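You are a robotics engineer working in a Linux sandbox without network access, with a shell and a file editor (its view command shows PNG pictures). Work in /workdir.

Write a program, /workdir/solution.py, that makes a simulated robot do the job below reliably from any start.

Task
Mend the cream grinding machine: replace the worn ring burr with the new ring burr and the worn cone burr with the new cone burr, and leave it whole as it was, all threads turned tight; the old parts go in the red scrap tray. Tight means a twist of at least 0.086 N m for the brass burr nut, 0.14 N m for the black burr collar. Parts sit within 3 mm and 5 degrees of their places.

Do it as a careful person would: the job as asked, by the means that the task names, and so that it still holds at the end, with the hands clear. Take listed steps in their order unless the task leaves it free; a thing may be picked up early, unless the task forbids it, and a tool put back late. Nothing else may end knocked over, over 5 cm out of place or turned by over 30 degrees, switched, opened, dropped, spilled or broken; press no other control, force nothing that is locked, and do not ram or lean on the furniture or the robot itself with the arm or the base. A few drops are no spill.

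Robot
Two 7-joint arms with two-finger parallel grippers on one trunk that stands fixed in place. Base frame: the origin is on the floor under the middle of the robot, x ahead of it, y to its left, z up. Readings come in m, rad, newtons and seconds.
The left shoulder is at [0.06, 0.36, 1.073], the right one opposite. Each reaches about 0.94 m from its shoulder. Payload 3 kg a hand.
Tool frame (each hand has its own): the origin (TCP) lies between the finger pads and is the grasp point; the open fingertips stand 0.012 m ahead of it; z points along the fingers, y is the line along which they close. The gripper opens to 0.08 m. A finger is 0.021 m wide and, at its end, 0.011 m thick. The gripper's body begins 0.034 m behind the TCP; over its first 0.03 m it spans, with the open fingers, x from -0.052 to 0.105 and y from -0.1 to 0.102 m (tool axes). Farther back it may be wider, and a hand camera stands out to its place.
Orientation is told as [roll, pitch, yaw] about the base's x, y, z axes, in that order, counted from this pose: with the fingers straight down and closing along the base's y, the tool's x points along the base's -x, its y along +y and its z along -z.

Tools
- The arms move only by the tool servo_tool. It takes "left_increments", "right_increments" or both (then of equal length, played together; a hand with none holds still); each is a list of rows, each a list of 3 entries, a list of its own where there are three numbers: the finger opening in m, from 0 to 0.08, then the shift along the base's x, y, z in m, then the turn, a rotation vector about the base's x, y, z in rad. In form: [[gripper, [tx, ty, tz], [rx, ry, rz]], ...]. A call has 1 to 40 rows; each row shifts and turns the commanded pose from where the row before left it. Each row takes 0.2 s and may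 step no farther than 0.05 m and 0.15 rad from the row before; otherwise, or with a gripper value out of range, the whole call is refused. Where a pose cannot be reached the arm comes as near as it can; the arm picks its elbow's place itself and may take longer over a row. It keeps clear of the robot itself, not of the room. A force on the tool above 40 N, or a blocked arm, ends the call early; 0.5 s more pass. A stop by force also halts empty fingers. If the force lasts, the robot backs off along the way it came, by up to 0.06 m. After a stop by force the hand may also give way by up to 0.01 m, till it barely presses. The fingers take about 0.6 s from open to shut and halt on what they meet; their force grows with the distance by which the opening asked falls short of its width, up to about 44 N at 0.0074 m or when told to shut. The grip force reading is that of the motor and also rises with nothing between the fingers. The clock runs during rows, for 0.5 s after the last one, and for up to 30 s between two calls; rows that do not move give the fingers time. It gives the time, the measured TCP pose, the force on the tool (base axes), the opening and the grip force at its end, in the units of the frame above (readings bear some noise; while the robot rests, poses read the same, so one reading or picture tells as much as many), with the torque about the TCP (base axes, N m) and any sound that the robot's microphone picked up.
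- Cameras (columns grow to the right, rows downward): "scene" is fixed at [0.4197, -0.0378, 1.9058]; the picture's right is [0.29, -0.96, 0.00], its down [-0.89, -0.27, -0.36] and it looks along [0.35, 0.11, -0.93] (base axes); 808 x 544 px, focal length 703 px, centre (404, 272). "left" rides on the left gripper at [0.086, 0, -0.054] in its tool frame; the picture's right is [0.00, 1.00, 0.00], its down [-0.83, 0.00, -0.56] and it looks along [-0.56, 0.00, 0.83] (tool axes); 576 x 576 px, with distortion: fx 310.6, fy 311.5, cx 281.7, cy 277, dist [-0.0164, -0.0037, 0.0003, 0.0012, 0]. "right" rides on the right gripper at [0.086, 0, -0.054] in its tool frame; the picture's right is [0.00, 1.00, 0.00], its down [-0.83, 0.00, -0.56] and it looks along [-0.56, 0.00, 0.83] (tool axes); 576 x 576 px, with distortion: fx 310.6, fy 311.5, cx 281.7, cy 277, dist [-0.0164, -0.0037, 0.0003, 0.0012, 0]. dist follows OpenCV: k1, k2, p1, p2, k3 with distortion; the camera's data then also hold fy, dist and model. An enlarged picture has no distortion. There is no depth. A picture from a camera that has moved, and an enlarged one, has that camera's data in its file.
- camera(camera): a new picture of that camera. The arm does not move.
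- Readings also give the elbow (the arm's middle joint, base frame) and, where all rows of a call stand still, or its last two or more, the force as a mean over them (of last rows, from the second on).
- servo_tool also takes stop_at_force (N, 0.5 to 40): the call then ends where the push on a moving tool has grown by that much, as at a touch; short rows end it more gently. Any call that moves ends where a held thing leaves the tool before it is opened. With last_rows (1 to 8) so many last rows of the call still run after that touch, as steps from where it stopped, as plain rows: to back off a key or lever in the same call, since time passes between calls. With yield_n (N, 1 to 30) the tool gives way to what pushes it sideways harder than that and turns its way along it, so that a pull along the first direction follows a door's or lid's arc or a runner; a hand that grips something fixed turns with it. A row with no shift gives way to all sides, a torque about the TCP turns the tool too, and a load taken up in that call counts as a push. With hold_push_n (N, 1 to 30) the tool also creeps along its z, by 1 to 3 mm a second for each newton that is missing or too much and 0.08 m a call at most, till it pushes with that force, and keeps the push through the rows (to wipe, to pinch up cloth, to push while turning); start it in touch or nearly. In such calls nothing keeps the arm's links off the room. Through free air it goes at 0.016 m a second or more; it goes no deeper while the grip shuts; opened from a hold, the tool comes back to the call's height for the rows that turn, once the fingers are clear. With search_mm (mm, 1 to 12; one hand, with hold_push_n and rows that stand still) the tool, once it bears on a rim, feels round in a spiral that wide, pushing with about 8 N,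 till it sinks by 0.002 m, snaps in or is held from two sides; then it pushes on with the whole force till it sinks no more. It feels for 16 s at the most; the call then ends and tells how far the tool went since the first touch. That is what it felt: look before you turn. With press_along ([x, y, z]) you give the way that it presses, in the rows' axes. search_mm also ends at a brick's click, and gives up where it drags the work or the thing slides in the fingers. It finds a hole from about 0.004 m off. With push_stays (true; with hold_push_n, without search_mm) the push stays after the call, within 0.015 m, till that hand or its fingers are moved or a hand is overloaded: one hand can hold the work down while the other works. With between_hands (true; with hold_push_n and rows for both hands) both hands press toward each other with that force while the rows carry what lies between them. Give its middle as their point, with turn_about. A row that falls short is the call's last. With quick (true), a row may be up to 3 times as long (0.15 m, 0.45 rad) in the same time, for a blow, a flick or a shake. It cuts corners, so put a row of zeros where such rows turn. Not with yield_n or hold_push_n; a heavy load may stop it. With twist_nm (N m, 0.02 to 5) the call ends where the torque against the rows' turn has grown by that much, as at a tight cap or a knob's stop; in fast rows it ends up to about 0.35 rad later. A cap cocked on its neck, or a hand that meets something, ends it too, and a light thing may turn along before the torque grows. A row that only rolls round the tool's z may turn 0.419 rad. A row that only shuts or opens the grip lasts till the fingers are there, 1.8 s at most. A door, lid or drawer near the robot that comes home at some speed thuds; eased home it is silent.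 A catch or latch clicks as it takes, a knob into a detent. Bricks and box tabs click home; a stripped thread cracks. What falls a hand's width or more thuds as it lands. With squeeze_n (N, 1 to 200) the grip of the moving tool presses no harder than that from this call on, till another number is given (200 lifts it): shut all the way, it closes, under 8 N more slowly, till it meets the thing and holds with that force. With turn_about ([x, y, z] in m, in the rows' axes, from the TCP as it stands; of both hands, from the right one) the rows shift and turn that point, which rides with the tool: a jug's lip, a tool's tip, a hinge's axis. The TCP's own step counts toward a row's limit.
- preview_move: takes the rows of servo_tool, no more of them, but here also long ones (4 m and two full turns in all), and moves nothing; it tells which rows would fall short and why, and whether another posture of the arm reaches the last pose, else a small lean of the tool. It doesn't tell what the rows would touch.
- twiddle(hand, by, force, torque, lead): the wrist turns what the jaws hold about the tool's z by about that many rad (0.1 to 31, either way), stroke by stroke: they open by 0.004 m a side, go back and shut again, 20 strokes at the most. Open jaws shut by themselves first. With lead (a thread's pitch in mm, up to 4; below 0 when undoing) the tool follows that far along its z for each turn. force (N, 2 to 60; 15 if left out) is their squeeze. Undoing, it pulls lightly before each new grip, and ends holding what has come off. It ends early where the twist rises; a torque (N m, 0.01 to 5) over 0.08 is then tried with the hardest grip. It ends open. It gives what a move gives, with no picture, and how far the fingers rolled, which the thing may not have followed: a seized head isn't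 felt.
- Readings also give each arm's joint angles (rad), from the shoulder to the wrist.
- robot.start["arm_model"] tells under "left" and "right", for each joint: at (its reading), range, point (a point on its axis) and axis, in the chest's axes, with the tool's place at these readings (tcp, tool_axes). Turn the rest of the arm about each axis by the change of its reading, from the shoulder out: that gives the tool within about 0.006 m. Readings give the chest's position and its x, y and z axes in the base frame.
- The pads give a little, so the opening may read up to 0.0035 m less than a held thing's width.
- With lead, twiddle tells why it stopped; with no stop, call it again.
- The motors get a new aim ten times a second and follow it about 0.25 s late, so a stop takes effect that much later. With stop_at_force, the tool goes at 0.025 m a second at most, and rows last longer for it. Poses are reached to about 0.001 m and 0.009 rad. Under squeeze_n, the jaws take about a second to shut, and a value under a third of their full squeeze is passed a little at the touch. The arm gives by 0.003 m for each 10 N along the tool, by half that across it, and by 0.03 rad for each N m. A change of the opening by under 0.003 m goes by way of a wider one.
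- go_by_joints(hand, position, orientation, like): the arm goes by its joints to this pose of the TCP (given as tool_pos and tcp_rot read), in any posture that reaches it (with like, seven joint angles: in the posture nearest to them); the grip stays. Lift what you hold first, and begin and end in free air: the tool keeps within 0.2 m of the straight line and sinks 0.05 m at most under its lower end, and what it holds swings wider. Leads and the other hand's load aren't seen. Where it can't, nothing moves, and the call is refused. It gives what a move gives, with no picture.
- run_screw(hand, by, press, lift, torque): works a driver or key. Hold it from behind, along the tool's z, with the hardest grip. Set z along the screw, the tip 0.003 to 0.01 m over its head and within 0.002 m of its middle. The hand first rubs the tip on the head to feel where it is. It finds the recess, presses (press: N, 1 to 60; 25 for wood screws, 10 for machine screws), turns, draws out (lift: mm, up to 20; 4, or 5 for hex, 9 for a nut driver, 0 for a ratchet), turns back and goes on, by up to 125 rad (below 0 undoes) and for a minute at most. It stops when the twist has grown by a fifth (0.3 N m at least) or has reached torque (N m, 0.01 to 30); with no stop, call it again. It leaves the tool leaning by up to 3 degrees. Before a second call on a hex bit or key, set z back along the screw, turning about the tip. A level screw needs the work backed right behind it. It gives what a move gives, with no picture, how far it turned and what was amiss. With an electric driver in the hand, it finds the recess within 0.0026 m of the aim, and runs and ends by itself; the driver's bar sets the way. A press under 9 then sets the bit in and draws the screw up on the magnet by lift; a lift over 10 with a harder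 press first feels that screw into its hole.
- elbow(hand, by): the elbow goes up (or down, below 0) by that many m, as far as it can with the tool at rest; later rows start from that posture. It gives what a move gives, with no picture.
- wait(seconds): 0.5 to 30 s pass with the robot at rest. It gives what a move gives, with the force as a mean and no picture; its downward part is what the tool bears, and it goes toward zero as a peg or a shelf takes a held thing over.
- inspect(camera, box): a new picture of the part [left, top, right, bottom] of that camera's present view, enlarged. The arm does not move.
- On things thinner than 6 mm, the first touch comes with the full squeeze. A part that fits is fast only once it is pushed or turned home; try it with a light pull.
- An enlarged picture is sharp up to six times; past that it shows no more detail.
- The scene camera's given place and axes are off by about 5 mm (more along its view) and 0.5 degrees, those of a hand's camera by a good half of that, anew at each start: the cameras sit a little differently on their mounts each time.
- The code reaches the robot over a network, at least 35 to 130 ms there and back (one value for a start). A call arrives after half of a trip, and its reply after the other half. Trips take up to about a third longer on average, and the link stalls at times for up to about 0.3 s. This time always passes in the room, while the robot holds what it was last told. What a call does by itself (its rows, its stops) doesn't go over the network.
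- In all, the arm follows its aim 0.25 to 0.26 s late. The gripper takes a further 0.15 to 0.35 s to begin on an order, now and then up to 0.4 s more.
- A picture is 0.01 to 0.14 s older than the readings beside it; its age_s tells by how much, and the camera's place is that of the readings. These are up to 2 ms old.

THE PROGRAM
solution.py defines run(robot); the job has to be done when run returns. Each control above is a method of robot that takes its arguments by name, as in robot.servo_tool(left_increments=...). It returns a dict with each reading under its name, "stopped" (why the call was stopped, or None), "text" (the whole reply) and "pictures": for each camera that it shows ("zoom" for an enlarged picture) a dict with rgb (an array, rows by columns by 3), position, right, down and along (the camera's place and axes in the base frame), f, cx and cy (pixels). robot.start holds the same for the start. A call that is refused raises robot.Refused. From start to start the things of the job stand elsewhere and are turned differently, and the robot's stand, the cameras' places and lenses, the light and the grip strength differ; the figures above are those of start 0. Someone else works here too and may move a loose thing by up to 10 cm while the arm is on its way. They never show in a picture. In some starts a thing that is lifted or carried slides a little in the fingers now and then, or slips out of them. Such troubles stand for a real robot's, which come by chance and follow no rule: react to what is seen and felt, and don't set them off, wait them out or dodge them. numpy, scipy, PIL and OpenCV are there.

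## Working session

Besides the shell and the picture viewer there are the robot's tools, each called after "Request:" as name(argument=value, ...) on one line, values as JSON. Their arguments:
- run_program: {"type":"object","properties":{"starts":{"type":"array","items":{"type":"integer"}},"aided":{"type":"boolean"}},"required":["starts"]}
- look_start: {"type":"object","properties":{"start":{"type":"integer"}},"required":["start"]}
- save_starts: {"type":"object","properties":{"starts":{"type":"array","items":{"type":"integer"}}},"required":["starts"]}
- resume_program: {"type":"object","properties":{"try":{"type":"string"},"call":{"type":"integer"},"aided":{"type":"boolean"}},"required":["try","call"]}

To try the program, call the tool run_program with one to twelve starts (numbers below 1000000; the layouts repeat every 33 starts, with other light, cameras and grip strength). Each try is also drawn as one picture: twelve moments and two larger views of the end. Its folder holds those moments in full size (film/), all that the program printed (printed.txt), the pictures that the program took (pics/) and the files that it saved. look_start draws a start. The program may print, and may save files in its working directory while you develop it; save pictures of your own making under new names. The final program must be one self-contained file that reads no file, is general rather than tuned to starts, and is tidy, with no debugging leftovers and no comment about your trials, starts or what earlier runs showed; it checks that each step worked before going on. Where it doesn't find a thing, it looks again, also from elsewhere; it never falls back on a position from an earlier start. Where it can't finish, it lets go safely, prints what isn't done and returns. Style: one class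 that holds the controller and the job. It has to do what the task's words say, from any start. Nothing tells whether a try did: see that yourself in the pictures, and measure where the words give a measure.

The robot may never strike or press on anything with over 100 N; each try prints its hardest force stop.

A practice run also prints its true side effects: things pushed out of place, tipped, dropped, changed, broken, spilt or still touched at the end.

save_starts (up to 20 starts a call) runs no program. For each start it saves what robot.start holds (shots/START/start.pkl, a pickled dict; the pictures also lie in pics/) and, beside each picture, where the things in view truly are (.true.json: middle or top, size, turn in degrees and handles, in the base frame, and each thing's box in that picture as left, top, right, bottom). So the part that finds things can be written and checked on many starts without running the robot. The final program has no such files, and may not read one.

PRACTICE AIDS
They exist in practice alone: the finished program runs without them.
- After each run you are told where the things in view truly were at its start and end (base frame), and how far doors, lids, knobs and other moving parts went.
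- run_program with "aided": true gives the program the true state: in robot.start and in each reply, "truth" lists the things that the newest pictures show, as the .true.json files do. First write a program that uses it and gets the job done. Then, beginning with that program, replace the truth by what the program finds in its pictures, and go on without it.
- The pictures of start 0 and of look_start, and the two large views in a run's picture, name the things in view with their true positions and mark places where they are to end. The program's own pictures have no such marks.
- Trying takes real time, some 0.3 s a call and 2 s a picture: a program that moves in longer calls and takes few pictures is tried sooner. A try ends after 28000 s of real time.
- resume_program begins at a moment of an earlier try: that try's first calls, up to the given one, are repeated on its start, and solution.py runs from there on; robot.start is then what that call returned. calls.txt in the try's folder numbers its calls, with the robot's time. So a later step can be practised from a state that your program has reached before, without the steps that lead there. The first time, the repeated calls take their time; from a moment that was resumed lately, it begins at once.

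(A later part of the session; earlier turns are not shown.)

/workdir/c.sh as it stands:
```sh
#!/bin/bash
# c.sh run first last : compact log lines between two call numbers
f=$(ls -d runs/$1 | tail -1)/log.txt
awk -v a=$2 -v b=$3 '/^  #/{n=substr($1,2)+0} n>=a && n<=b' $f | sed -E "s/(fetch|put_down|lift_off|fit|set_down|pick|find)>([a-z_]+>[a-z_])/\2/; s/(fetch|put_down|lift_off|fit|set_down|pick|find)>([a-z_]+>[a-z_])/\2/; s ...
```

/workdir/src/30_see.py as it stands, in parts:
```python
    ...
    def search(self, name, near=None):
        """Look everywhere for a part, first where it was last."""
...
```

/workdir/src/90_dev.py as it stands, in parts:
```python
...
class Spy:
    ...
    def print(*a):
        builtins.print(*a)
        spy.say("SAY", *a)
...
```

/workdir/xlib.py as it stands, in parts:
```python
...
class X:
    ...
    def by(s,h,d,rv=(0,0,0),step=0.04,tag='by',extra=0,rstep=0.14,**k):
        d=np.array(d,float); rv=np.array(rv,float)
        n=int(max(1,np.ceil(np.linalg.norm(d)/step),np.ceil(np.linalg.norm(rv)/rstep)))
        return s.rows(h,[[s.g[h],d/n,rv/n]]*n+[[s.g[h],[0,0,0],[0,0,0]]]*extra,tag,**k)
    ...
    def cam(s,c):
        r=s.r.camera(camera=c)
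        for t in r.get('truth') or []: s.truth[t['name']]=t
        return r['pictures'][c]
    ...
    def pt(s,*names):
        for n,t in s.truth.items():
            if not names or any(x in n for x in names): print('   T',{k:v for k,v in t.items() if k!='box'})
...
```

View /workdir/v.png

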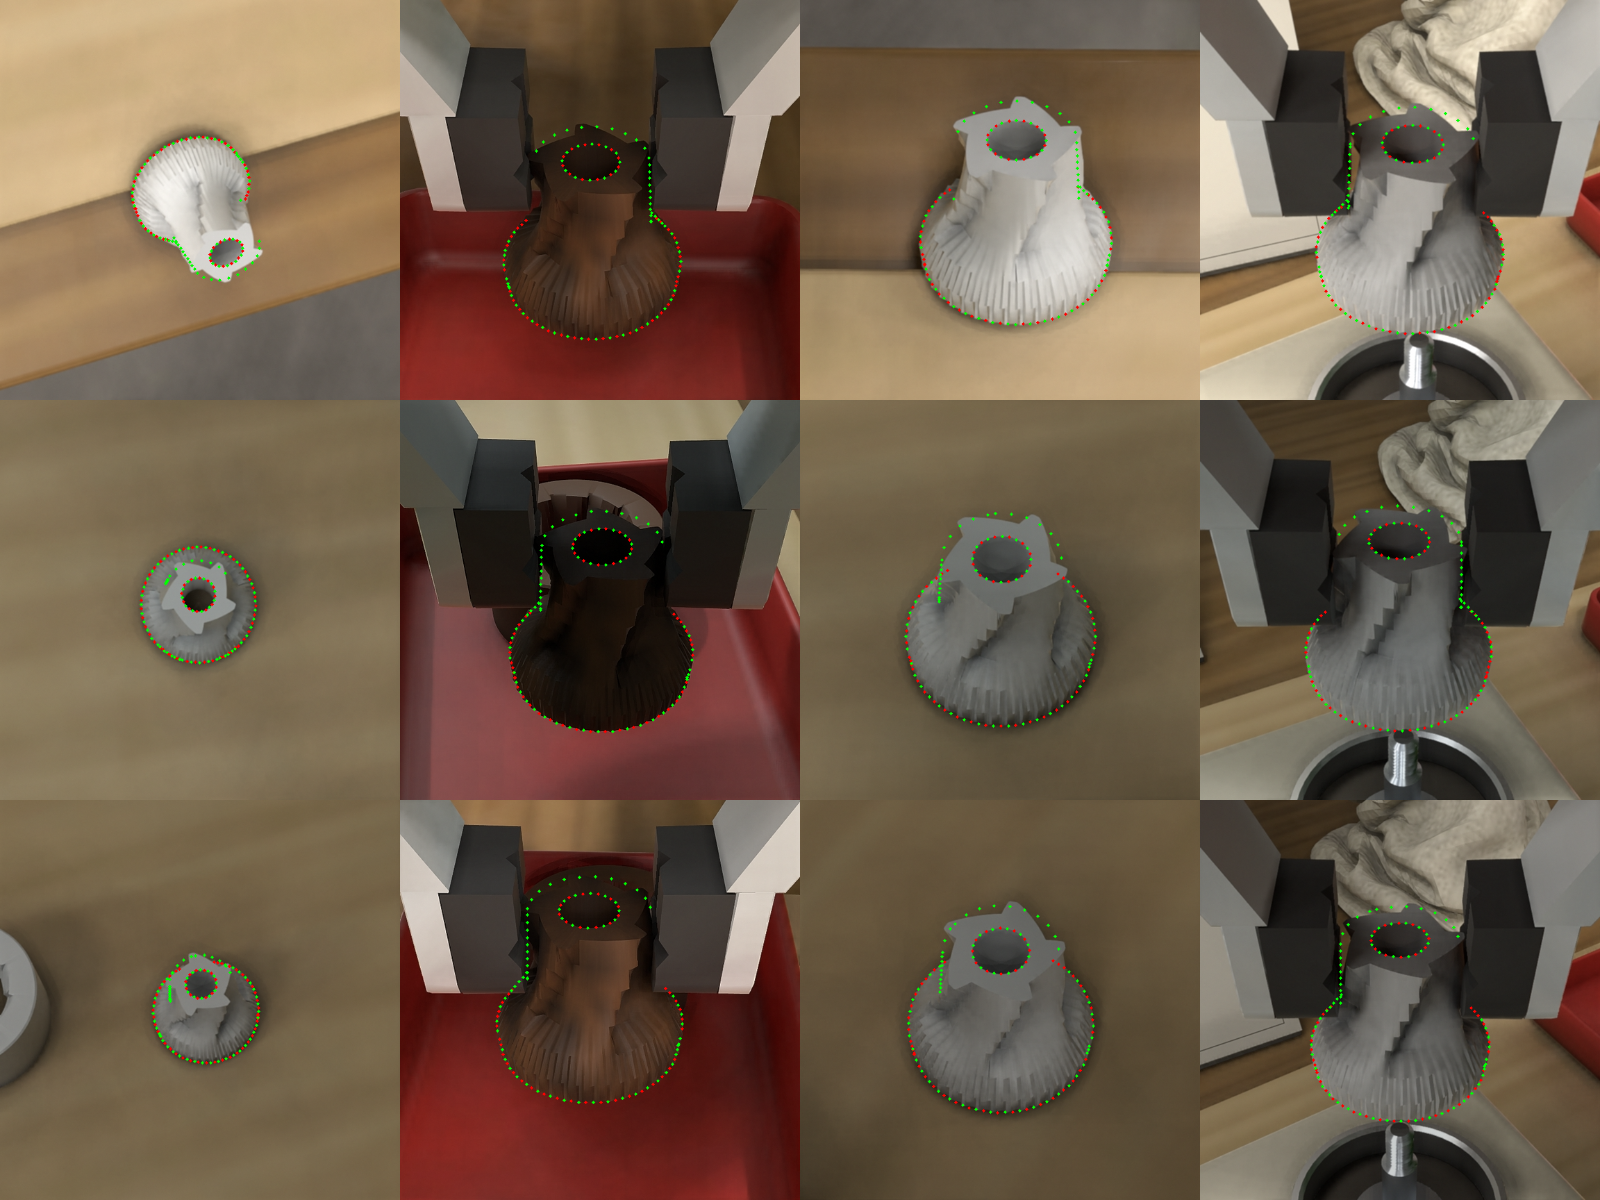

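```bash
cd /workdir && W=210 ./c.sh 017_start131 72 125 | grep -v "^->"
```

```text
#72 112.8 close_on>feel_down>feel r n7 p[0.7636,-0.0402,0.8883] e[0.1,-0.5,-0.8] r[0.002,0.002,-1.474] F[0.0,0.1,0.6] T-0.04 E[0.34,-0.23,1.19] w0.0801 g0.1 
#73 113.8 close_on>feel_down>trim r n2 p[0.7638,-0.0395,0.8904] e[0.4,-0.3,0.1] r[-0.005,-0.002,-1.475] F[-0.6,-0.8,-0.1] T-0.03 E[0.33,-0.23,1.19] w0.0801 g0.0  
#74 115.6 close_on>grip r n1 p[0.7632,-0.0397,0.8903] e[-0.2,-0.5,0.0] r[-0.005,-0.002,-1.473] F[-0.26,0.0,0.07] T-0.04 E[0.33,-0.23,1.19] w0.0591 g22.4 
#75 117.5 unscrew>roll r n7 p[0.763,-0.0398,0.8904] e[-0.4,-0.6,-0.1] r[-0.005,-0.002,-0.772] F[-3.6,-2.2,1.5] T0.02 E[0.34,-0.24,1.19] w0.0591 g23.1  
#76 121.2 unscrew>roll r n15 p[0.7633,-0.0398,0.8917] e[-0.1,-0.6,-0.3] r[-0.005,0.0,-2.401] F[-1.1,-0.2,-0.8] T0.05 E[0.37,-0.3,1.17] w0.0591 g23.2  
#77 122.4 unscrew>comes_free>feel r n4 p[0.7633,-0.0398,0.8917] e[-0.1,-0.6,-6.3] r[-0.003,0.0,-2.403] F[0.2,-0.5,-0.5] T0.05 E[0.37,-0.3,1.17] w0.0591 g22.5 row 3: F; the commanded pose now lies on the row's l
#78 123.4 unscrew>comes_free r n2 p[0.7633,-0.0398,0.8917] e[-0.1,-0.6,-0.3] r[-0.003,0.0,-2.403] F[-0.4,-0.2,-0.5] T0.01 E[0.37,-0.3,1.17] w0.0591 g22.4  
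#79 124.6 unscrew>regrip>release r n1 p[0.7633,-0.0398,0.8917] e[-0.1,-0.6,-0.3] r[-0.003,0.0,-2.403] F[-0.13,-0.18,0.03] T0.03 E[0.37,-0.3,1.17] w0.0713 g0.1  
#80 128.2 unscrew>regrip>roll r n15 p[0.7632,-0.0393,0.8916] e[-0.2,-0.1,-0.4] r[-0.002,-0.002,-1.475] F[-0.6,0.6,0.1] T0.0 E[0.33,-0.22,1.19] w0.0713 g0.1  
#81 129.8 unscrew>regrip>grip r n1 p[0.763,-0.0394,0.8917] e[-0.4,-0.2,-0.3] r[-0.003,-0.002,-1.475] F[-2.67,-1.16,0.4] T-0.01 E[0.33,-0.22,1.19] w0.0592 g23.1 
#82 133.8 unscrew>roll r n17 p[0.7634,-0.0396,0.8931] e[-0.0,-0.4,-0.6] r[-0.002,-0.004,-2.407] F[0.5,0.5,-2.0] T0.04 E[0.37,-0.29,1.17] w0.0592 g23.1  
#83 135.1 unscrew>comes_free>feel r n4 p[0.7634,-0.0396,0.8931] e[-0.0,-0.4,-6.6] r[-0.002,-0.002,-2.409] F[-1.1,-0.2,-1.1] T0.0 E[0.37,-0.29,1.17] w0.0592 g23.3 row 4: F; the commanded pose now lies on the row
#84 136.1 unscrew>comes_free r n2 p[0.7634,-0.0396,0.8931] e[-0.0,-0.4,-0.6] r[-0.002,-0.002,-2.409] F[-0.1,-0.8,-2.0] T0.02 E[0.37,-0.29,1.17] w0.0592 g22.6  
#85 137.3 unscrew>regrip>release r n1 p[0.7636,-0.0395,0.894] e[0.2,-0.3,0.3] r[-0.002,-0.002,-2.409] F[-0.39,-0.07,-1.2] T-0.02 E[0.37,-0.29,1.17] w0.0712 g0.1  
#86 140.9 unscrew>regrip>roll r n15 p[0.7633,-0.0392,0.894] e[-0.1,0.0,0.3] r[-0.003,0.002,-1.482] F[-0.7,1.0,0.2] T0.01 E[0.33,-0.22,1.19] w0.0712 g0.0  
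#87 142.5 unscrew>regrip>grip r n1 p[0.7631,-0.0396,0.8938] e[-0.3,-0.4,0.1] r[-0.003,0.0,-1.475] F[0.17,0.04,-0.14] T0.01 E[0.33,-0.22,1.19] w0.0591 g22.7 
#88 146.5 unscrew>roll r n17 p[0.7631,-0.0397,0.8953] e[-0.3,-0.5,-0.1] r[-0.003,-0.004,-2.405] F[-0.3,0.8,-0.6] T0.0 E[0.37,-0.3,1.17] w0.0591 g22.5  
#89 147.9 unscrew>comes_free>feel r n4 p[0.7636,-0.0389,0.9013] e[0.2,0.3,-0.1] r[-0.003,-0.002,-2.407] F[0.3,0.1,0.2] T0.0 E[0.37,-0.3,1.17] w0.0591 g23.2 
#90 149.1 unscrew>comes_free>force r n3 p[0.7635,-0.039,0.9014] e[0.1,0.2,0.0] r[-0.003,-0.002,-2.407] F[-0.33,-0.03,-0.26] T-0.02 E[0.37,-0.3,1.17] w0.0591 g22.3  
#91 151.5 lift_off>feel r n9 p[0.7635,-0.0396,0.9397] e[0.1,-0.4,-5.0] r[-0.003,-0.002,-2.405] F[0.0,-0.7,0.3] T0.01 E[0.36,-0.29,1.18] w0.0 g13.0 row 9: the held thing left the tool
#92 152.8 lift_off r n1 p[0.7637,-0.0396,0.9399] e[0.2,0.0,0.2] r[-0.003,-0.002,-2.405] F[-0.1,-0.03,0.12] T0.01 E[0.36,-0.29,1.18] w0.08 g0.1  
#93 153.8 lift_off>feel r n2 p[0.764,-0.0393,0.9452] e[0.5,0.3,0.5] r[-0.003,-0.002,-2.405] F[0.4,0.2,-0.5] T-0.01 E[0.36,-0.3,1.19] w0.08 g0.1 
#94 154.6 find_on_machine>look_at_machine r n1 p[0.7639,-0.0394,0.9448] e[0.4,0.2,0.1] r[-0.003,-0.002,-2.405] F[0.0,0.1,0.03] T0.04 E[0.36,-0.3,1.19] w0.08 g0.0  
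#95 160.6 find_on_machine>look_at_machine>go r n27 p[0.7636,-0.0393,0.9454] e[0.1,0.4,0.7] r[0.002,-0.002,0.429] F[-0.01,-0.03,-0.25] T0.0 E[0.34,-0.26,1.21] w0.08 g0.1  
#96 PIC 28 right zoom find_on_machine>look_at_machine
locate ['collar'] foot [ 0.7638 -0.0395  0.8686] moved [0.3 0.1 2.9] lean 0.0 seen 0.92 [('black collar',[0.763,-0.04,0.888],0.869,0)]
BEGIN lift_off right collar
#97 161.6 lift_off r n1 p[0.7636,-0.0394,0.9453] e[0.1,0.3,0.6] r[0.002,-0.002,0.429] F[-0.04,-0.12,-0.09] T0.02 E[0.34,-0.26,1.21] w0.08 g0.0  
#98 165.4 lift_off>go r n16 p[0.7641,-0.0398,0.9428] e[0.3,-0.3,0.2] r[0.002,0.002,-1.477] F[0.14,0.24,-0.07] T-0.02 E[0.33,-0.24,1.21] w0.08 g0.1  
#99 166.4 close_on>feel_down>home_in r n2 p[0.7641,-0.0398,0.9428] e[0.3,-0.3,0.2] r[0.002,0.002,-1.475] F[-0.07,0.12,0.13] T-0.02 E[0.33,-0.24,1.21] w0.08 g0.0  
#100 167.8 close_on>feel_down>feel r n4 p[0.7635,-0.0389,0.9246] e[-0.3,0.6,0.2] r[0.002,0.002,-1.475] F[0.0,0.4,0.8] T-0.01 E[0.33,-0.23,1.2] w0.08 g0.0 
#101 169.7 close_on>feel_down>feel r n7 p[0.7636,-0.0392,0.8924] e[-0.2,0.3,-0.0] r[0.002,0.002,-1.475] F[-0.3,0.0,-0.6] T0.0 E[0.33,-0.23,1.19] w0.08 g0.2 
#102 171.4 close_on>grip r n1 p[0.7631,-0.0393,0.8925] e[-0.7,0.2,0.1] r[0.0,0.002,-1.475] F[-3.45,-0.86,0.6] T0.01 E[0.33,-0.23,1.19] w0.059 g23.5 
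#103 173.4 unscrew>roll r n7 p[0.7625,-0.0395,0.8925] e[-1.3,0.0,-0.2] r[0.0,0.007,-0.793] F[-5.1,-2.1,0.3] T-0.52 E[0.34,-0.24,1.19] w0.0592 g22.5  
#104 177.0 unscrew>roll r n15 p[0.7647,-0.0409,0.8953] e[0.9,-1.4,1.2] r[0.0,0.002,-2.419] F[1.9,-0.9,1.2] T-0.43 E[0.37,-0.3,1.17] w0.0591 g22.6  
#105 178.3 unscrew>comes_free>feel r n4 p[0.7645,-0.0405,0.8954] e[0.7,-1.0,-4.7] r[0.0,0.0,-2.415] F[0.6,-1.0,-0.4] T0.0 E[0.37,-0.3,1.17] w0.0591 g23.0 row 4: F; the commanded pose now lies on the row's line,
#106 179.3 unscrew>comes_free r n2 p[0.7645,-0.0405,0.8953] e[0.7,-1.0,1.2] r[0.002,0.0,-2.406] F[0.2,-2.2,1.4] T0.01 E[0.37,-0.3,1.17] w0.0591 g22.9  
#107 180.5 unscrew>regrip>release r n1 p[0.7638,-0.0395,0.894] e[0.0,0.0,-0.1] r[0.002,0.0,-2.406] F[0.35,-0.81,0.72] T0.0 E[0.36,-0.3,1.17] w0.0712 g0.0  
#108 184.1 unscrew>regrip>roll r n15 p[0.7633,-0.0392,0.8941] e[-0.5,0.3,-0.0] r[0.0,0.003,-1.477] F[-0.5,0.1,0.4] T-0.01 E[0.33,-0.23,1.19] w0.0712 g0.0  
#109 185.8 unscrew>regrip>grip r n1 p[0.7655,-0.0393,0.8952] e[1.7,0.2,1.1] r[0.002,0.002,-1.477] F[2.84,0.31,0.66] T-0.02 E[0.34,-0.23,1.19] w0.0595 g22.9 
#110 189.7 unscrew>roll r n17 p[0.7654,-0.0393,0.8961] e[1.6,0.2,0.2] r[0.002,0.006,-2.409] F[3.7,0.9,-1.1] T0.01 E[0.36,-0.3,1.17] w0.0594 g23.1  
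#111 191.1 unscrew>comes_free>feel r n4 p[0.7638,-0.04,0.9022] e[0.0,-0.5,0.3] r[0.0,0.004,-2.41] F[-0.3,0.4,-0.6] T0.0 E[0.37,-0.3,1.17] w0.0594 g23.2 
#112 192.3 unscrew>comes_free>force r n3 p[0.7638,-0.0399,0.9019] e[0.0,-0.4,0.0] r[0.0,0.004,-2.41] F[0.02,-0.03,-0.37] T-0.02 E[0.37,-0.3,1.17] w0.0594 g23.3  
#113 194.7 lift_off>feel r n9 p[0.7638,-0.0397,0.9445] e[0.0,-0.2,-0.2] r[0.0,0.004,-2.409] F[0.2,0.4,-0.7] T-0.01 E[0.36,-0.3,1.19] w0.0594 g22.7 
BEGIN set_down right collar [ 0.6994 -0.3401  0.7757  0.      0.     -0.6528]
#114 202.8 set_down>go r n34 p[0.7,-0.3391,0.9561] e[0.6,1.0,0.4] r[0.0,0.003,-0.654] F[-0.2,-0.1,-0.4] T0.02 E[0.26,-0.36,1.33] w0.0594 g23.0  
#115 206.2 set_down>go r n14 p[0.6994,-0.34,0.8163] e[-0.0,0.1,0.6] r[0.0,0.003,-0.662] F[0.02,0.21,-0.58] T0.01 E[0.31,-0.36,1.28] w0.0594 g23.0  
#116 PIC 29 right zoom look_in_hand
locate ['collar'] foot [ 0.6997 -0.3397  0.7875] moved [ 0.3  0.3 -4.8] lean 1.4 seen 0.95 [('black collar',[0.699,-0.34,0.807],0.787,1)]
#117 207.4 put_down>set_down r n2 p[0.6994,-0.3401,0.8163] e[0.4,-0.0,0.6] r[0.0,0.003,-0.662] F[0.4,0.0,-0.3] T-0.01 E[0.31,-0.36,1.28] w0.0594 g22.6  
#118 210.7 set_down>feel r n16 p[0.6988,-0.3397,0.781] e[-0.2,0.4,12.3] r[0.0,0.003,-0.662] F[-0.6,0.0,-0.6] T0.03 E[0.33,-0.36,1.26] w0.0594 g22.7 row 14: F; the commanded pose now lies on the row's line,as fa
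#119 211.9 release r n1 p[0.6989,-0.3395,0.781] e[-0.1,0.6,0.0] r[0.0,0.003,-0.662] F[0.12,0.09,-0.09] T0.0 E[0.33,-0.36,1.26] w0.0713 g0.0  
#120 213.9 set_down>back_up r n7 p[0.6989,-0.3399,0.841] e[-0.1,0.2,0.0] r[0.0,0.003,-0.662] F[-0.55,-0.52,0.09] T-0.02 E[0.3,-0.37,1.29] w0.0713 g0.1  
#121 PIC 30 right zoom look_at
locate ['collar'] foot [ 0.6992 -0.3393  0.7514] moved [-0.3  0.8 -0.4] lean 0.0 seen 0.95 [('black collar',[0.699,-0.339,0.771],0.752,0)]
locate ['collar'] foot [ 0.6991 -0.3393  0.7514] moved [-0.   0.  -0.3] lean 0.0 seen 0.95 [('black collar',[0.699,-0.339,0.771],0.752,0)]
BEGIN bring worn ring tray
BEGIN lift_off right worn ring
#122 215.1 place_machine>look_at_machine r n1 p[0.6989,-0.3399,0.8409] e[-0.1,0.2,-0.1] r[0.0,0.003,-0.662] F[0.05,-0.03,0.08] T-0.03 E[0.3,-0.37,1.29] w0.0798 g0.0  
#123 218.2 place_machine>look_at_machine>go r n12 p[0.7626,-0.0394,0.9426] e[-0.9,0.3,-0.1] r[0.002,0.003,0.417] F[0.3,0.56,0.31] T0.03 E[0.34,-0.26,1.21] w0.0798 g0.1  
#124 PIC 31 right zoom place_machine>look_at_machine
locate ['seat','shaft','cone','nut','ring'] foot [ 0.7663 -0.0394  0.7517] moved [ 2.8  0.2 -0. ] lean 0.0 seen 0.84 [('worn ring',[0.766,-0.039,0.876],0.864,0)]
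#125 219.3 lift_off r n1 p[0.7627,-0.0395,0.9427] e[-0.8,0.2,-0.0] r[0.002,0.003,0.426] F[0.39,0.26,0.19] T0.03 E[0.34,-0.26,1.21] w0.0661 g0.1  
```

```bash
cd /workdir && cat xlib.py; cat x21.py; sed -n '100,104p' runs/017_start131/calls.txt | cut -c1-200; ls runs/017_start131
```

```text
import numpy as np, cv2
from scipy.spatial.transform import Rotation as Rot
np.set_printoptions(precision=4, suppress=True, linewidth=200)
R0 = np.diag([-1.,1.,-1.])
class X:
    def __init__(s, robot):
        s.r=robot; s.st=dict(robot.start); s.g={h:0.08 for h in('left','right')}
        s.truth={}
        s.upd(robot.start)
    def upd(s,r):
        for k,v in r.items():
            if k not in('pictures',): s.st[k]=v
        for t in r.get('truth') or []: s.truth[t['name']]=t
        return r
    def pos(s,h): return np.array(s.st[h+'_tool_pos'])
    def rot(s,h): return Rot.from_euler('xyz',s.st[h+'_tcp_rot'])
    def show(s,h,tag=''):
        t=s.st
        print(f"{tag:14s} t={t['time']} {h[0]} p={t[h+'_tool_pos']} r={t[h+'_tcp_rot']} F={t[h+'_ft_force']} T={t[h+'_torque']} w={t[h+'_width']} gf={t[h+'_grasp_force']} stop={t['stopped']}")
        std=('time','left_','right_','chest','left joints','right joints')
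        ex=[l for l in t['text'].split('\n') if not l.startswith(std)]
        if ex: print('      ',ex)
    def rows(s,h,rows,tag='',**k):
        r=s.upd(s.r.servo_tool(**{h+'_increments':[[float(g),[float(x) for x in a],[float(x) for x in b]] for g,a,b in rows]},**k)); s.show(h,tag); return r
    def move(s,h,pos=None,rpy=None,g=None,step=0.04,tag='move',extra=0,**k):
        if g is not None: s.g[h]=g
        d=np.zeros(3) if pos is None else np.array(pos)-s.pos(h)
        rv=np.zeros(3) if rpy is None else (Rot.from_euler('xyz',rpy)*s.rot(h).inv()).as_rotvec()
        n=int(max(1,np.ceil(np.linalg.norm(d)/step),np.ceil(np.linalg.norm(rv)/0.14)))
        return s.rows(h,[[s.g[h],d/n,rv/n]]*n+[[s.g[h],[0,0,0],[0,0,0]]]*extra,tag,**k)
    def by(s,h,d,rv=(0,0,0),step=0.04,tag='by',extra=0,rstep=0.14,**k):
        d=np.array(d,float); rv=np.array(rv,float)
        n=int(max(1,np.ceil(np.linalg.norm(d)/step),np.ceil(np.linalg.norm(rv)/rstep)))
        return s.rows(h,[[s.g[h],d/n,rv/n]]*n+[[s.g[h],[0,0,0],[0,0,0]]]*extra,tag,**k)
    def grip(s,h,g,n=3,**k):
        s.g[h]=g
        return s.rows(h,[[g,[0,0,0],[0,0,0]]]*n,'grip',**k)
    def cam(s,c):
        r=s.r.camera(camera=c)
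        for t in r.get('truth') or []: s.truth[t['name']]=t
        return r['pictures'][c]
    def camera_pose(s,h):
        R=s.rot(h).as_matrix()@R0
        return s.pos(h)+R@[0.086,0,-0.054], R@[0,1,0], R@[-0.828,0,-0.561], R@[-0.561,0,0.828]
    def zoom_at(s,c,P,rad):
        if c=='scene':
            p=s.scene; o,a,b,d=p['position'],p['right'],p['down'],p['along']; f,cx,cy=p['f'],p['cx'],p['cy']; W,H=808,544
        else:
            o,a,b,d=s.camera_pose(c); f,cx,cy=310.6,281.7,277; W=H=576
        v=np.array(P)-o; z=v@d; u,w=cx+f*(v@a)/z,cy+f*(v@b)/z; k=max(f*rad/z,20)
        box=[int(max(0,u-k)),int(max(0,w-k)),int(min(W,u+k)),int(min(H,w+k))]
        r=s.r.inspect(camera=c,box=box)
        for t in r.get('truth') or []: s.truth[t['name']]=t
        return r['pictures']['zoom']
    def pt(s,*names):
        for n,t in s.truth.items():
            if not names or any(x in n for x in names): print('   T',{k:v for k,v in t.items() if k!='box'})
    def goto(s,h,pos,rpy=None,step=0.04,tol=0.0005,tag='goto'):
        s.move(h,pos,rpy,step=step,extra=2,tag=tag)
        for i in range(3):
            e=np.array(pos)-s.pos(h)
            if np.linalg.norm(e)<tol: break
            s.move(h,pos,rpy,extra=1,tag='  fix')


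def mend(self):
    self.survey()
    for _ in range(4):
        hand = self.fetch("new ring", "board", ["left", "right"])
        if self.held[hand]:
            print("picked")
            return
        self.find(hand, "new ring")
BurrChange.mend = mend
100 167.8 s servo_tool
101 169.7 s servo_tool
102 171.4 s servo_tool
103 173.4 s servo_tool
104 177.0 s servo_tool
calls.txt
film
film.png
index.jsonl
log.txt
pics
printed.txt
solution.py
```

```bash
cd /workdir && cat xlib.py > solution.py && cat >> solution.py <<'E'
def run(robot):
    x=X(robot); h='right'; x.g[h]=0.0
    x.by(h,(0,0,0),extra=2,tag='rest')
    x.by(h,(0,0,0.006),step=0.0016,tag='pull5',stop_at_force=5)
    x.by(h,(0,0,0),extra=2,tag='rest')
    x.by(h,(0,0,0.006),step=0.0016,tag='pull9',stop_at_force=9)
    x.by(h,(0,0,0),extra=2,tag='rest')
    x.cam('scene'); x.pt('collar','cream')
    for k in range(4):
        x.by(h,(0,0,0.0),(0,0,0.3),rstep=0.05,tag='undo',twist_nm=0.3)
        x.cam('scene'); x.pt('collar','cream')
    for k in range(4):
        x.by(h,(0,0,0.0),(0,0,1.0),rstep=0.1,tag='undo pushed',hold_push_n=15)
        x.cam('scene'); x.pt('collar','cream')
    x.by(h,(0,0,0.006),step=0.0016,tag='pull5',stop_at_force=5)
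E
```

```text
(no output)
```

Request:
resume_program(try="017_start131", call=102, aided=true)

```text
start 131: the program ran to its end; ended at 197 s after 23 calls; force stops 1, the hardest at 45 N; side effects: sg body was pushed out of place; sg collar is still touched; picture: runs/020_start131/film.png
truly, at the start (base frame, m): new cone burr middle [0.806, 0.061, 0.764], turned 150.0 degrees; new ring burr middle [0.799, 0.177, 0.764], turned -113.0 degrees; bean hopper middle [0.763, -0.04, 0.923], turned -90.0 degrees; black burr collar middle [0.763, -0.04, 0.885], turned -90.0 degrees; walnut hopper lid middle [0.763, -0.04, 0.955], turned -90.0 degrees; scrap top [0.858, -0.285, 0.756], turned -90.0 degrees; cream grinding machine middle [0.745, -0.04, 0.826], turned -90.0 degrees
truly, at the end (base frame, m): new cone burr middle [0.806, 0.061, 0.764], turned 150.0 degrees; new ring burr middle [0.799, 0.177, 0.764], turned -113.0 degrees; bean hopper middle [0.688, -0.209, 0.783], turned -98.0 degrees; brass burr nut middle [0.81, -0.046, 0.902], turned -48.0 degrees; black burr collar middle [0.809, -0.047, 0.891], turned 159.0 degrees; walnut hopper lid middle [0.688, -0.209, 0.815], turned -98.0 degrees; worn ring burr middle [0.808, -0.048, 0.88], turned -47.0 degrees; worn cone burr middle [0.808, -0.048, 0.883], turned -48.0 degrees; scrap top [0.858, -0.285, 0.756], turned -90.0 degrees; cream grinding machine middle [0.792, -0.063, 0.832], turned -48.0 degrees; burr service board middle [0.783, -0.04, 0.746], turned -90.0 degrees; red scrap tray middle [0.858, -0.285, 0.765], turned -90.0 degrees; burr service leaflet middle [1.115, 0.058, 0.873], turned -75.0 degrees; bench coffee mill middle [0.2, 0.677, 1.004], turned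 -180.0 degrees; cream t-shirt middle [1.092, -0.279, 0.776]
ine', 'centre': [0.744, -0.042, 0.826], 'size': [0.105, 0.14, 0.148], 'yaw': -88.0, 'tilt': 0, 'foot_top_z': [0.752, 0.9]}
   T {'name': 'cream t-shirt', 'centre': [1.092, -0.279, 0.776], 'corners': [[1.106, -0.392, 0.751], [1.203, -0.336, 0.741], [1.115, -0.19, 0.752], [0.984, -0.212, 0.743]], 'top_z': 0.873}
undo pushed    t=192.3 r p=[0.7643, -0.0457, 0.8769] r=[0.009, 0.007, 2.706] F=[-13.2, -15.4, 15.0] T=[-0.18, -0.11, -0.57] w=0.0589 gf=22.6 stop=None
   T {'name': 'black burr collar', 'centre': [0.777, -0.052, 0.889], 'size': [0.06, 0.06, 0.038], 'yaw': -154.0, 'tilt': 1, 'foot_top_z': [0.869, 0.908]}
   T {'name': 'cream grinding machine', 'centre': [0.759, -0.058, 0.827], 'size': [0.105, 0.14, 0.148], 'yaw': -70.0, 'tilt': 1, 'foot_top_z': [0.752, 0.902]}
   T {'name': 'cream t-shirt', 'centre': [1.092, -0.279, 0.776], 'corners': [[1.106, -0.392, 0.751], [1.203, -0.336, 0.741], [1.115, -0.19, 0.752], [0.984, -0.212, 0.743]], 'top_z': 0.873}
undo pushed    t=195.7 r p=[0.768, -0.0559, 0.885] r=[0.054, -0.014, -2.598] F=[-14.2, -0.7, 4.0] T=[0.17, 0.24, -0.21] w=0.0003 gf=12.0 stop=stopped in row 10 (right hand): the force on the tool passed its limit at 45 N (the readings are from after the stop); the commanded pose is now the measured one
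       ['stops so far: 1, the hardest at 45 N', 'stopped in row 10 (right hand): the force on the tool passed its limit at 45 N (the readings are from after the stop); the commanded pose is now the measured one']
   T {'name': 'black burr collar', 'centre': [0.81, -0.046, 0.892], 'size': [0.06, 0.06, 0.038], 'yaw': 154.0, 'tilt': 6, 'foot_top_z': [0.869, 0.915]}
   T {'name': 'cream grinding machine', 'centre': [0.792, -0.063, 0.832], 'size': [0.105, 0.14, 0.148], 'yaw': -48.0, 'tilt': 6, 'foot_top_z': [0.751, 0.913]}
   T {'name': 'cream t-shirt', 'centre': [1.092, -0.279, 0.776], 'corners': [[1.106, -0.392, 0.751], [1.203, -0.336, 0.741], [1.115, -0.19, 0.752], [0.984, -0.212, 0.743]], 'top_z': 0.873}
pull5          t=197.1 r p=[0.7683, -0.0591, 0.8847] r=[0.051, -0.014, -2.593] F=[-8.1, -5.1, 0.2] T=[0.05, -0.06, -0.1] w=0.0003 gf=12.2 stop=stopped in row 4 (right hand): the force on the tool changed by as much as was asked; the commanded pose now lies on the row's line, as far along as the tool got
       ['stops so far: 1, the hardest at 45 N', "stopped in row 4 (right hand): the force on the tool changed by as much as was asked; the commanded pose now lies on the row's line, as far along as the tool got"]
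```

```bash
cd /workdir && grep -v "t-shirt\|^   *\['stop" runs/020_start131/printed.txt | sed "s/'size.*'yaw'/yaw/; s/stopped in row//; s/; the commanded.*//" | cut -c1-220 | head -32
```

```text
rest           t=171.7 r p=[0.7632, -0.0395, 0.8914] r=[0.003, -0.002, -1.476] F=[-2.8, -1.4, 0.3] T=[0.01, -0.03, -0.04] w=0.059 gf=22.8 stop=None
pull5          t=173.1 r p=[0.7635, -0.0394, 0.8917] r=[0.003, -0.002, -1.476] F=[-1.1, 0.9, -0.1] T=[0.02, -0.01, 0.01] w=0.0591 gf=23.1 stop= 4 (right hand): the force on the tool changed by as much as was asked
       [" 4 (right hand): the force on the tool changed by as much as was asked
rest           t=174.2 r p=[0.7635, -0.0394, 0.8914] r=[0.003, -0.002, -1.476] F=[0.1, 0.1, 0.3] T=[-0.01, 0.01, 0.01] w=0.0591 gf=23.0 stop=None
pull9          t=175.6 r p=[0.7637, -0.0394, 0.8972] r=[0.003, -0.002, -1.476] F=[0.0, 0.4, 0.3] T=[0.01, -0.02, 0.04] w=0.0591 gf=22.9 stop=None
rest           t=176.8 r p=[0.7636, -0.0394, 0.897] r=[0.003, -0.002, -1.476] F=[1.1, -0.6, -0.2] T=[0.01, 0.04, -0.03] w=0.0591 gf=22.7 stop=None
   T {'name': 'black burr collar', 'centre': [0.764, -0.04, 0.894], yaw: 109.0, 'tilt': 0, 'foot_top_z': [0.875, 0.913]}
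   T {'name': 'cream grinding machine', 'centre': [0.745, -0.04, 0.826], yaw: -90.0, 'tilt': 0, 'foot_top_z': [0.752, 0.9]}
undo           t=178.7 r p=[0.7638, -0.04, 0.8973] r=[0.003, -0.001, -1.175] F=[-0.2, 0.6, -1.1] T=[-0.01, -0.02, -0.05] w=0.0591 gf=23.0 stop=None
   T {'name': 'black burr collar', 'centre': [0.764, -0.04, 0.894], yaw: 127.0, 'tilt': 0, 'foot_top_z': [0.875, 0.913]}
   T {'name': 'cream grinding machine', 'centre': [0.745, -0.04, 0.826], yaw: -90.0, 'tilt': 0, 'foot_top_z': [0.752, 0.9]}
undo           t=180.6 r p=[0.7637, -0.0397, 0.8969] r=[0.004, -0.004, -0.88] F=[0.6, -0.2, -0.1] T=[-0.02, -0.02, 0.0] w=0.0591 gf=23.0 stop=None
   T {'name': 'black burr collar', 'centre': [0.764, -0.04, 0.894], yaw: 143.0, 'tilt': 0, 'foot_top_z': [0.875, 0.913]}
   T {'name': 'cream grinding machine', 'centre': [0.745, -0.04, 0.826], yaw: -90.0, 'tilt': 0, 'foot_top_z': [0.752, 0.9]}
undo           t=182.4 r p=[0.7639, -0.0399, 0.8973] r=[0.003, -0.004, -0.583] F=[0.2, 0.1, -0.6] T=[0.0, -0.02, 0.04] w=0.0591 gf=22.7 stop=None
   T {'name': 'black burr collar', 'centre': [0.764, -0.04, 0.894], yaw: 160.0, 'tilt': 0, 'foot_top_z': [0.875, 0.913]}
   T {'name': 'cream grinding machine', 'centre': [0.745, -0.04, 0.826], yaw: -90.0, 'tilt': 0, 'foot_top_z': [0.752, 0.9]}
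undo           t=184.3 r p=[0.7637, -0.0397, 0.8968] r=[0.002, -0.004, -0.281] F=[-0.8, -0.8, 0.5] T=[-0.01, -0.03, 0.0] w=0.0591 gf=23.0 stop=None
   T {'name': 'black burr collar', 'centre': [0.764, -0.04, 0.894], yaw: 178.0, 'tilt': 0, 'foot_top_z': [0.875, 0.913]}
   T {'name': 'cream grinding machine', 'centre': [0.745, -0.04, 0.826], yaw: -90.0, 'tilt': 0, 'foot_top_z': [0.752, 0.9]}
undo pushed    t=187.0 r p=[0.7658, -0.038, 0.889] r=[-0.002, -0.007, 0.707] F=[2.1, 1.9, 13.1] T=[-0.08, -0.05, -0.52] w=0.0595 gf=22.8 stop=None
   T {'name': 'black burr collar', 'centre': [0.763, -0.041, 0.888], yaw: -172.0, 'tilt': 0, 'foot_top_z': [0.869, 0.907]}
   T {'name': 'cream grinding machine', 'centre': [0.745, -0.041, 0.826], yaw: -88.0, 'tilt': 0, 'foot_top_z': [0.752, 0.9]}
undo pushed    t=189.7 r p=[0.7615, -0.0337, 0.8791] r=[-0.002, -0.006, 1.695] F=[-7.8, 8.3, 14.5] T=[-0.2, 0.23, -1.07] w=0.0597 gf=22.9 stop=None
   T {'name': 'black burr collar', 'centre': [0.762, -0.041, 0.888], yaw: -171.0, 'tilt': 0, 'foot_top_z': [0.869, 0.907]}
   T {'name': 'cream grinding machine', 'centre': [0.744, -0.042, 0.826], yaw: -88.0, 'tilt': 0, 'foot_top_z': [0.752, 0.9]}
undo pushed    t=192.3 r p=[0.7643, -0.0457, 0.8769] r=[0.009, 0.007, 2.706] F=[-13.2, -15.4, 15.0] T=[-0.18, -0.11, -0.57] w=0.0589 gf=22.6 stop=None
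   T {'name': 'black burr collar', 'centre': [0.777, -0.052, 0.889], yaw: -154.0, 'tilt': 1, 'foot_top_z': [0.869, 0.908]}
   T {'name': 'cream grinding machine', 'centre': [0.759, -0.058, 0.827], yaw: -70.0, 'tilt': 1, 'foot_top_z': [0.752, 0.902]}
undo pushed    t=195.7 r p=[0.768, -0.0559, 0.885] r=[0.054, -0.014, -2.598] F=[-14.2, -0.7, 4.0] T=[0.17, 0.24, -0.21] w=0.0003 gf=12.0 stop= 10 (right hand): the force on the tool passed its limit at 45 N (the readings
   T {'name': 'black burr collar', 'centre': [0.81, -0.046, 0.892], yaw: 154.0, 'tilt': 6, 'foot_top_z': [0.869, 0.915]}
   T {'name': 'cream grinding machine', 'centre': [0.792, -0.063, 0.832], yaw: -48.0, 'tilt': 6, 'foot_top_z': [0.751, 0.913]}
```

```bash
cd /workdir && cat > jumps.py <<'E'
import json,glob,sys,numpy as np
for run in sorted(sum([glob.glob('runs/'+g) for g in sys.argv[1:]],[])):
    last={}; washeld=set(); out=[]
    try: L=open(run+'/index.jsonl').readlines()
    except: continue
    for l in L:
        r=json.loads(l)
        for t in r.get('truth') or []:
            n=t['name']
            if 'centre' not in t or not any(k in n for k in('burr','machine','tray','hopper')) or 'lid' in n: continue
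            c=np.array(t['centre'])
            if n in last and np.linalg.norm(c-last[n][0])>0.008 and abs(c[2]-last[n][0][2])<0.015 and c[2]<0.84 and last[n][0][2]<0.79+0.05*('machine' in n):
                out.append(f"{n}:#{last[n][1]}-{r['call']} {last[n][0][:2]}->{c[:2]} {r['tag'].split('>')[1:3]}")
            last[n]=(c,r['call'])
    if out: print(run[5:],*out,sep='\n   ')
E
python3 jumps.py '01[0-7]_*' | cut -c1-200 | head -50; for r in runs/017_*; do python3 - $r <<'E'
import sys,re,numpy as np
E={'l':[],'r':[]}
for l in open(sys.argv[1]+'/log.txt'):
    m=re.search(r' ([lr]) n\d+ .* E\[(.*?)\]',l)
    if m: E[m[1]].append(eval(m[2]))
print(sys.argv[1][5:],*[(h,np.min(e,0).tolist(),np.max(e,0).tolist()) for h,e in E.items()])
E
done
```

```text
012_start3
   new cone burr:#181-193 [0.75  0.104]->[0.71  0.084] []
   new ring burr:#467-481 [0.692 0.204]->[0.67  0.122] []
013_start0
   worn ring burr:#98-111 [ 0.673 -0.096]->[ 0.841 -0.205] []
   worn cone burr:#202-217 [ 0.694 -0.088]->[ 0.859 -0.155] []
   new cone burr:#233-243 [0.653 0.193]->[0.708 0.228] []
013_start13
   new ring burr:#305-317 [0.752 0.195]->[0.674 0.121] []
013_start15
   new cone burr:#171-181 [ 0.688 -0.08 ]->[0.614 0.254] []
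013_start17
   new ring burr:#310-321 [0.831 0.114]->[0.668 0.17 ] []
013_start2
   worn ring burr:#97-108 [ 0.673 -0.095]->[ 0.842 -0.205] []
   worn cone burr:#195-207 [ 0.697 -0.087]->[ 0.86  -0.155] []
   new ring burr:#336-346 [0.756 0.156]->[0.672 0.22 ] []
013_start22
   new cone burr:#175-187 [0.848 0.205]->[0.751 0.163] []
013_start27
   new cone burr:#184-198 [0.665 0.114]->[0.719 0.163] []
013_start32
   new cone burr:#183-196 [0.806 0.061]->[0.699 0.067] []
   new cone burr:#199-211 [0.699 0.067]->[0.713 0.084] []
   new ring burr:#335-348 [0.799 0.177]->[0.738 0.051] []
015_start103
   new cone burr:#208-215 [0.744 0.211]->[0.685 0.238] ['look_at', 'close_up']
017_start101
   worn ring burr:#122-126 [ 0.7   -0.095]->[ 0.696 -0.156] ['pick', 'approach']
   worn ring burr:#126-129 [ 0.696 -0.156]->[ 0.695 -0.175] ['search', 'spot_part']
017_start101 ('l', [-0.06, 0.18, 1.11], [0.38, 0.41, 1.38]) ('r', [-0.05, -0.39, 1.07], [0.39, -0.18, 1.38])
017_start111 ('l', [-0.06, 0.21, 1.24], [0.34, 0.38, 1.38]) ('r', [-0.06, -0.36, 1.12], [0.38, -0.14, 1.38])
017_start114 ('l', [-0.05, 0.19, 1.25], [0.31, 0.4, 1.38]) ('r', [-0.05, -0.37, 1.09], [0.38, -0.2, 1.38])
017_start117 ('l', [-0.06, 0.2, 1.11], [0.37, 0.39, 1.38]) ('r', [-0.05, -0.42, 1.08], [0.39, -0.2, 1.38])
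017_start120 ('l', [-0.05, 0.16, 1.05], [0.38, 0.36, 1.38]) ('r', [-0.06, -0.38, 1.12], [0.38, -0.15, 1.38])
017_start131 ('l', [-0.06, 0.22, 1.1], [0.37, 0.38, 1.38]) ('r', [-0.05, -0.39, 1.09], [0.39, -0.18, 1.38])
017_start133 ('l', [-0.05, 0.2, 1.21], [0.35, 0.37, 1.38]) ('r', [-0.06, -0.4, 1.09], [0.38, -0.14, 1.38])
017_start138 ('l', [-0.06, 0.21, 1.08], [0.38, 0.42, 1.38]) ('r', [-0.06, -0.41, 1.1], [0.39, -0.18, 1.38])
017_start142 ('l', [-0.05, 0.16, 1.18], [0.37, 0.38, 1.38]) ('r', [-0.06, -0.4, 1.09], [0.37, -0.14, 1.38])
017_start153 ('l', [-0.06, 0.23, 1.07], [0.37, 0.37, 1.38]) ('r', [-0.05, -0.4, 1.11], [0.38, -0.16, 1.38])
017_start159 ('l', [-0.05, 0.16, 1.2], [0.36, 0.42, 1.38]) ('r', [-0.05, -0.37, 1.15], [0.37, -0.16, 1.38])
017_start162 ('l', [-0.06, 0.18, 1.07], [0.38, 0.38, 1.38]) ('r', [-0.06, -0.41, 1.09], [0.38, -0.17, 1.38])
```

```bash
cd /workdir && grep -h "holds against" runs/017_*/log.txt | sort | uniq -c; grep "tighten\|screw_down>roll" runs/017_start162/log.txt | grep -v "regrip>r" | head -30 | sed -E 's/fit>screw_down>//; s/E\[.*\] w/w/; s/; the comm.*//; s/ \(right hand\)//; s/the torque grew by the amount asked/T/' | cut -c1-200
```

```text
      7 SAY the collar holds against a twist of 0.22 N m
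      2 SAY the nut holds against a twist of 0.11 N m
      7 SAY the nut holds against a twist of 0.16 N m
  #295 483.4 roll r n19 p[0.7633, -0.0402, 0.9116] e[0.3, 1.5, -0.1] r[0.002, 0.006, -1.482] F[-2.1, 1.8, -1.8] T0.05 w0.0201 g21.8 {'twist_nm': 0.066} 
  #304 498.9 roll r n19 p[0.7633, -0.041, 0.9122] e[1.1, 0.3, -0.0] r[0.0, 0.002, -1.49] F[3.6, -2.5, -0.2] T-0.02 w0.02 g20.6 {'twist_nm': 0.066} 
  #308 509.3 roll r n19 p[0.7633, -0.041, 0.9118] e[1.1, 0.3, 0.5] r[-0.003, -0.003, -1.492] F[2.3, -1.8, 0.3] T0.02 w0.0198 g20.7 {'twist_nm': 0.066} 
  #315 522.5 roll r n19 p[0.7632, -0.0407, 0.9117] e[0.2, 0.7, 0.7] r[0.0, 0.0, -1.494] F[-2.7, 1.6, 0.3] T-0.04 w0.0203 g21.1 {'twist_nm': 0.066} 
  #320 534.0 roll r n19 p[0.7633, -0.0402, 0.9112] e[-0.4, 1.2, 1.1] r[-0.007, -0.002, -1.486] F[-5.1, -0.1, 3.4] T0.0 w0.0202 g21.4 {'twist_nm': 0.066} 
  #328 548.7 roll r n19 p[0.7633, -0.0408, 0.9097] e[0.8, 0.1, 0.6] r[0.002, 0.001, -1.489] F[2.3, -1.6, 0.1] T-0.04 w0.0202 g21.1 {'twist_nm': 0.066} 
  #332 558.8 roll r n19 p[0.7632, -0.041, 0.9092] e[0.7, -0.1, 0.9] r[0.002, 0.002, -1.486] F[2.5, -2.9, -0.5] T-0.02 w0.02 g20.8 {'twist_nm': 0.066} 
  #336 566.6 roll r n19 p[0.7629, -0.0398, 0.9085] e[0.4, 1.1, 1.1] r[-0.004, 0.005, 2.215] F[0.0, 0.8, 0.5] T0.06 w0.0198 g21.2 {'twist_nm': 0.066} stopped in row 7: T
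  #341 583.5 tighten>roll r n28 p[0.7636, -0.0405, 0.9089] e[0.2, -1.0, 0.5] r[0.002, 0.0, 3.075] F[0.6, -0.4, 1.6] T0.02 w0.0201 g21.3 {'twist_nm': 0.16} 
  #344 586.8 tighten>regrip>trim r n2 p[0.7636, -0.0398, 0.908] e[0.5, 0.4, -0.4] r[-0.003, 0.003, -2.402] F[0.1, -1.3, -0.3] T-0.01 w0.0321 g0.0  
  #345 587.8 tighten>regrip>trim r n2 p[0.7629, -0.0406, 0.908] e[-0.1, 0.1, -0.4] r[-0.003, 0.003, -2.402] F[-0.2, 0.0, 0.8] T0.0 w0.0321 g0.1  
  #346 588.9 tighten>regrip>grip>set_fingers r n1 p[0.7628, -0.0406, 0.908] e[-0.2, 0.1, -0.4] r[0.001, 0.004, -2.403] F[-0.54, 0.33, 0.39] T0.01 w0.0201 g20.9 {'squeeze_n': 200} 
  #347 591.9 tighten>roll r n28 p[0.7627, -0.0406, 0.908] e[-0.3, 0.1, -0.3] r[-0.003, 0.002, -2.613] F[-0.9, 0.6, -0.1] T-0.06 w0.0201 g21.3 {'twist_nm': 0.13} stopped in row 8: T
  #350 595.0 tighten>regrip>trim r n2 p[0.7638, -0.0406, 0.9078] e[0.5, 0.0, -0.2] r[-0.004, 0.002, -2.401] F[0.1, -0.1, -0.1] T0.02 w0.0322 g0.0  
  #351 596.1 tighten>regrip>grip>set_fingers r n1 p[0.7634, -0.0402, 0.9078] e[0.1, 0.4, -0.2] r[-0.004, 0.002, -2.401] F[-0.48, 0.48, 0.14] T0.0 w0.0203 g21.0 {'squeeze_n': 200} 
  #352 607.0 tighten>roll r n28 p[0.7631, -0.0403, 0.9076] e[-0.2, 0.3, -0.3] r[-0.006, -0.002, 3.082] F[-0.9, -1.0, 1.3] T0.0 w0.0203 g20.9 {'twist_nm': 0.13} 
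  #355 610.2 tighten>regrip>trim r n2 p[0.7631, -0.0406, 0.907] e[-0.3, -0.9, -0.9] r[-0.002, 0.0, -2.407] F[-0.9, -0.2, -0.2] T0.01 w0.0321 g0.1  
  #356 611.4 tighten>regrip>grip>set_fingers r n1 p[0.7633, -0.0407, 0.9071] e[-0.1, -1.0, -0.8] r[-0.002, 0.0, -2.407] F[0.28, -0.18, 0.12] T0.0 w0.0203 g21.1 {'squeeze_n': 200} 
  #357 612.3 tighten>roll r n28 p[0.7633, -0.0407, 0.9071] e[-0.1, -1.0, -0.6] r[-0.002, 0.0, -2.433] F[0.5, 0.0, -1.3] T-0.03 w0.0203 g21.0 {'twist_nm': 0.11} stopped in row 3: T
  #360 615.5 tighten>regrip>grip>set_fingers r n1 p[0.7633, -0.0407, 0.907] e[0.0, 0.0, -0.1] r[-0.002, 0.0, -2.402] F[0.22, -0.17, -0.03] T-0.02 w0.02 g21.0 {'squeeze_n': 200} 
  #361 616.5 tighten>roll r n28 p[0.7633, -0.0407, 0.907] e[0.0, 0.0, 0.0] r[-0.002, 0.0, -2.427] F[-0.6, -0.6, -0.2] T-0.12 w0.02 g20.6 {'twist_nm': 0.11} stopped in row 3: T
  #364 620.0 tighten>regrip>grip>set_fingers r n1 p[0.7633, -0.0407, 0.907] e[0.0, 0.0, 0.0] r[-0.002, -0.002, -2.403] F[0.08, -0.15, -0.12] T-0.08 w0.0204 g20.7 {'squeeze_n': 200} 
  #448 763.4 roll r n19 p[0.7633, -0.0409, 0.8925] e[2.7, -1.0, -0.5] r[0.0, -0.007, -1.466] F[-1.1, 0.4, -5.5] T-0.01 w0.059 g21.3 {'twist_nm': 0.10200000000000001} 
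  #454 776.4 roll r n19 p[0.7631, -0.0408, 0.8925] e[2.5, -0.9, 1.2] r[0.004, -0.004, -1.478] F[1.9, 1.4, 2.7] T-0.04 w0.0593 g21.8 {'twist_nm': 0.10200000000000001} 
  #459 787.3 roll r n19 p[0.763, -0.0407, 0.891] e[2.0, -0.1, 1.4] r[0.0, -0.003, 0.142] F[-0.2, 2.7, 1.1] T0.1 w0.0593 g20.6 {'twist_nm': 0.10200000000000001} stopped in row 14: T
  #463 794.6 tighten>roll r n28 p[0.7635, -0.0405, 0.8901] e[0.5, 0.2, -0.6] r[0.003, -0.002, -2.496] F[0.1, 0.0, -0.5] T-0.09 w0.0593 g21.0 {'twist_nm': 0.22} stopped in row 4: T
  #466 798.6 tighten>regrip>grip>set_fingers r n1 p[0.7636, -0.0405, 0.8901] e[0.1, 0.0, 0.0] r[0.003, -0.002, -2.404] F[0.31, 0.01, 0.06] T0.01 w0.0591 g20.6 {'squeeze_n': 200} 
  #467 799.7 tighten>roll r n28 p[0.7636, -0.0405, 0.8901] e[0.1, 0.0, 0.3] r[0.003, -0.001, -2.424] F[0.0, -0.3, -0.4] T-0.17 w0.0591 g20.7 {'twist_nm': 0.22} stopped in row 3: T
  #470 803.7 tighten>regrip>grip>set_fingers r n1 p[0.7635, -0.0405, 0.89] e[-0.1, 0.0, -0.1] r[0.004, -0.002, -2.407] F[-0.15, -0.06, -0.09] T0.01 w0.0593 g21.1 {'squeeze_n': 200} 
```

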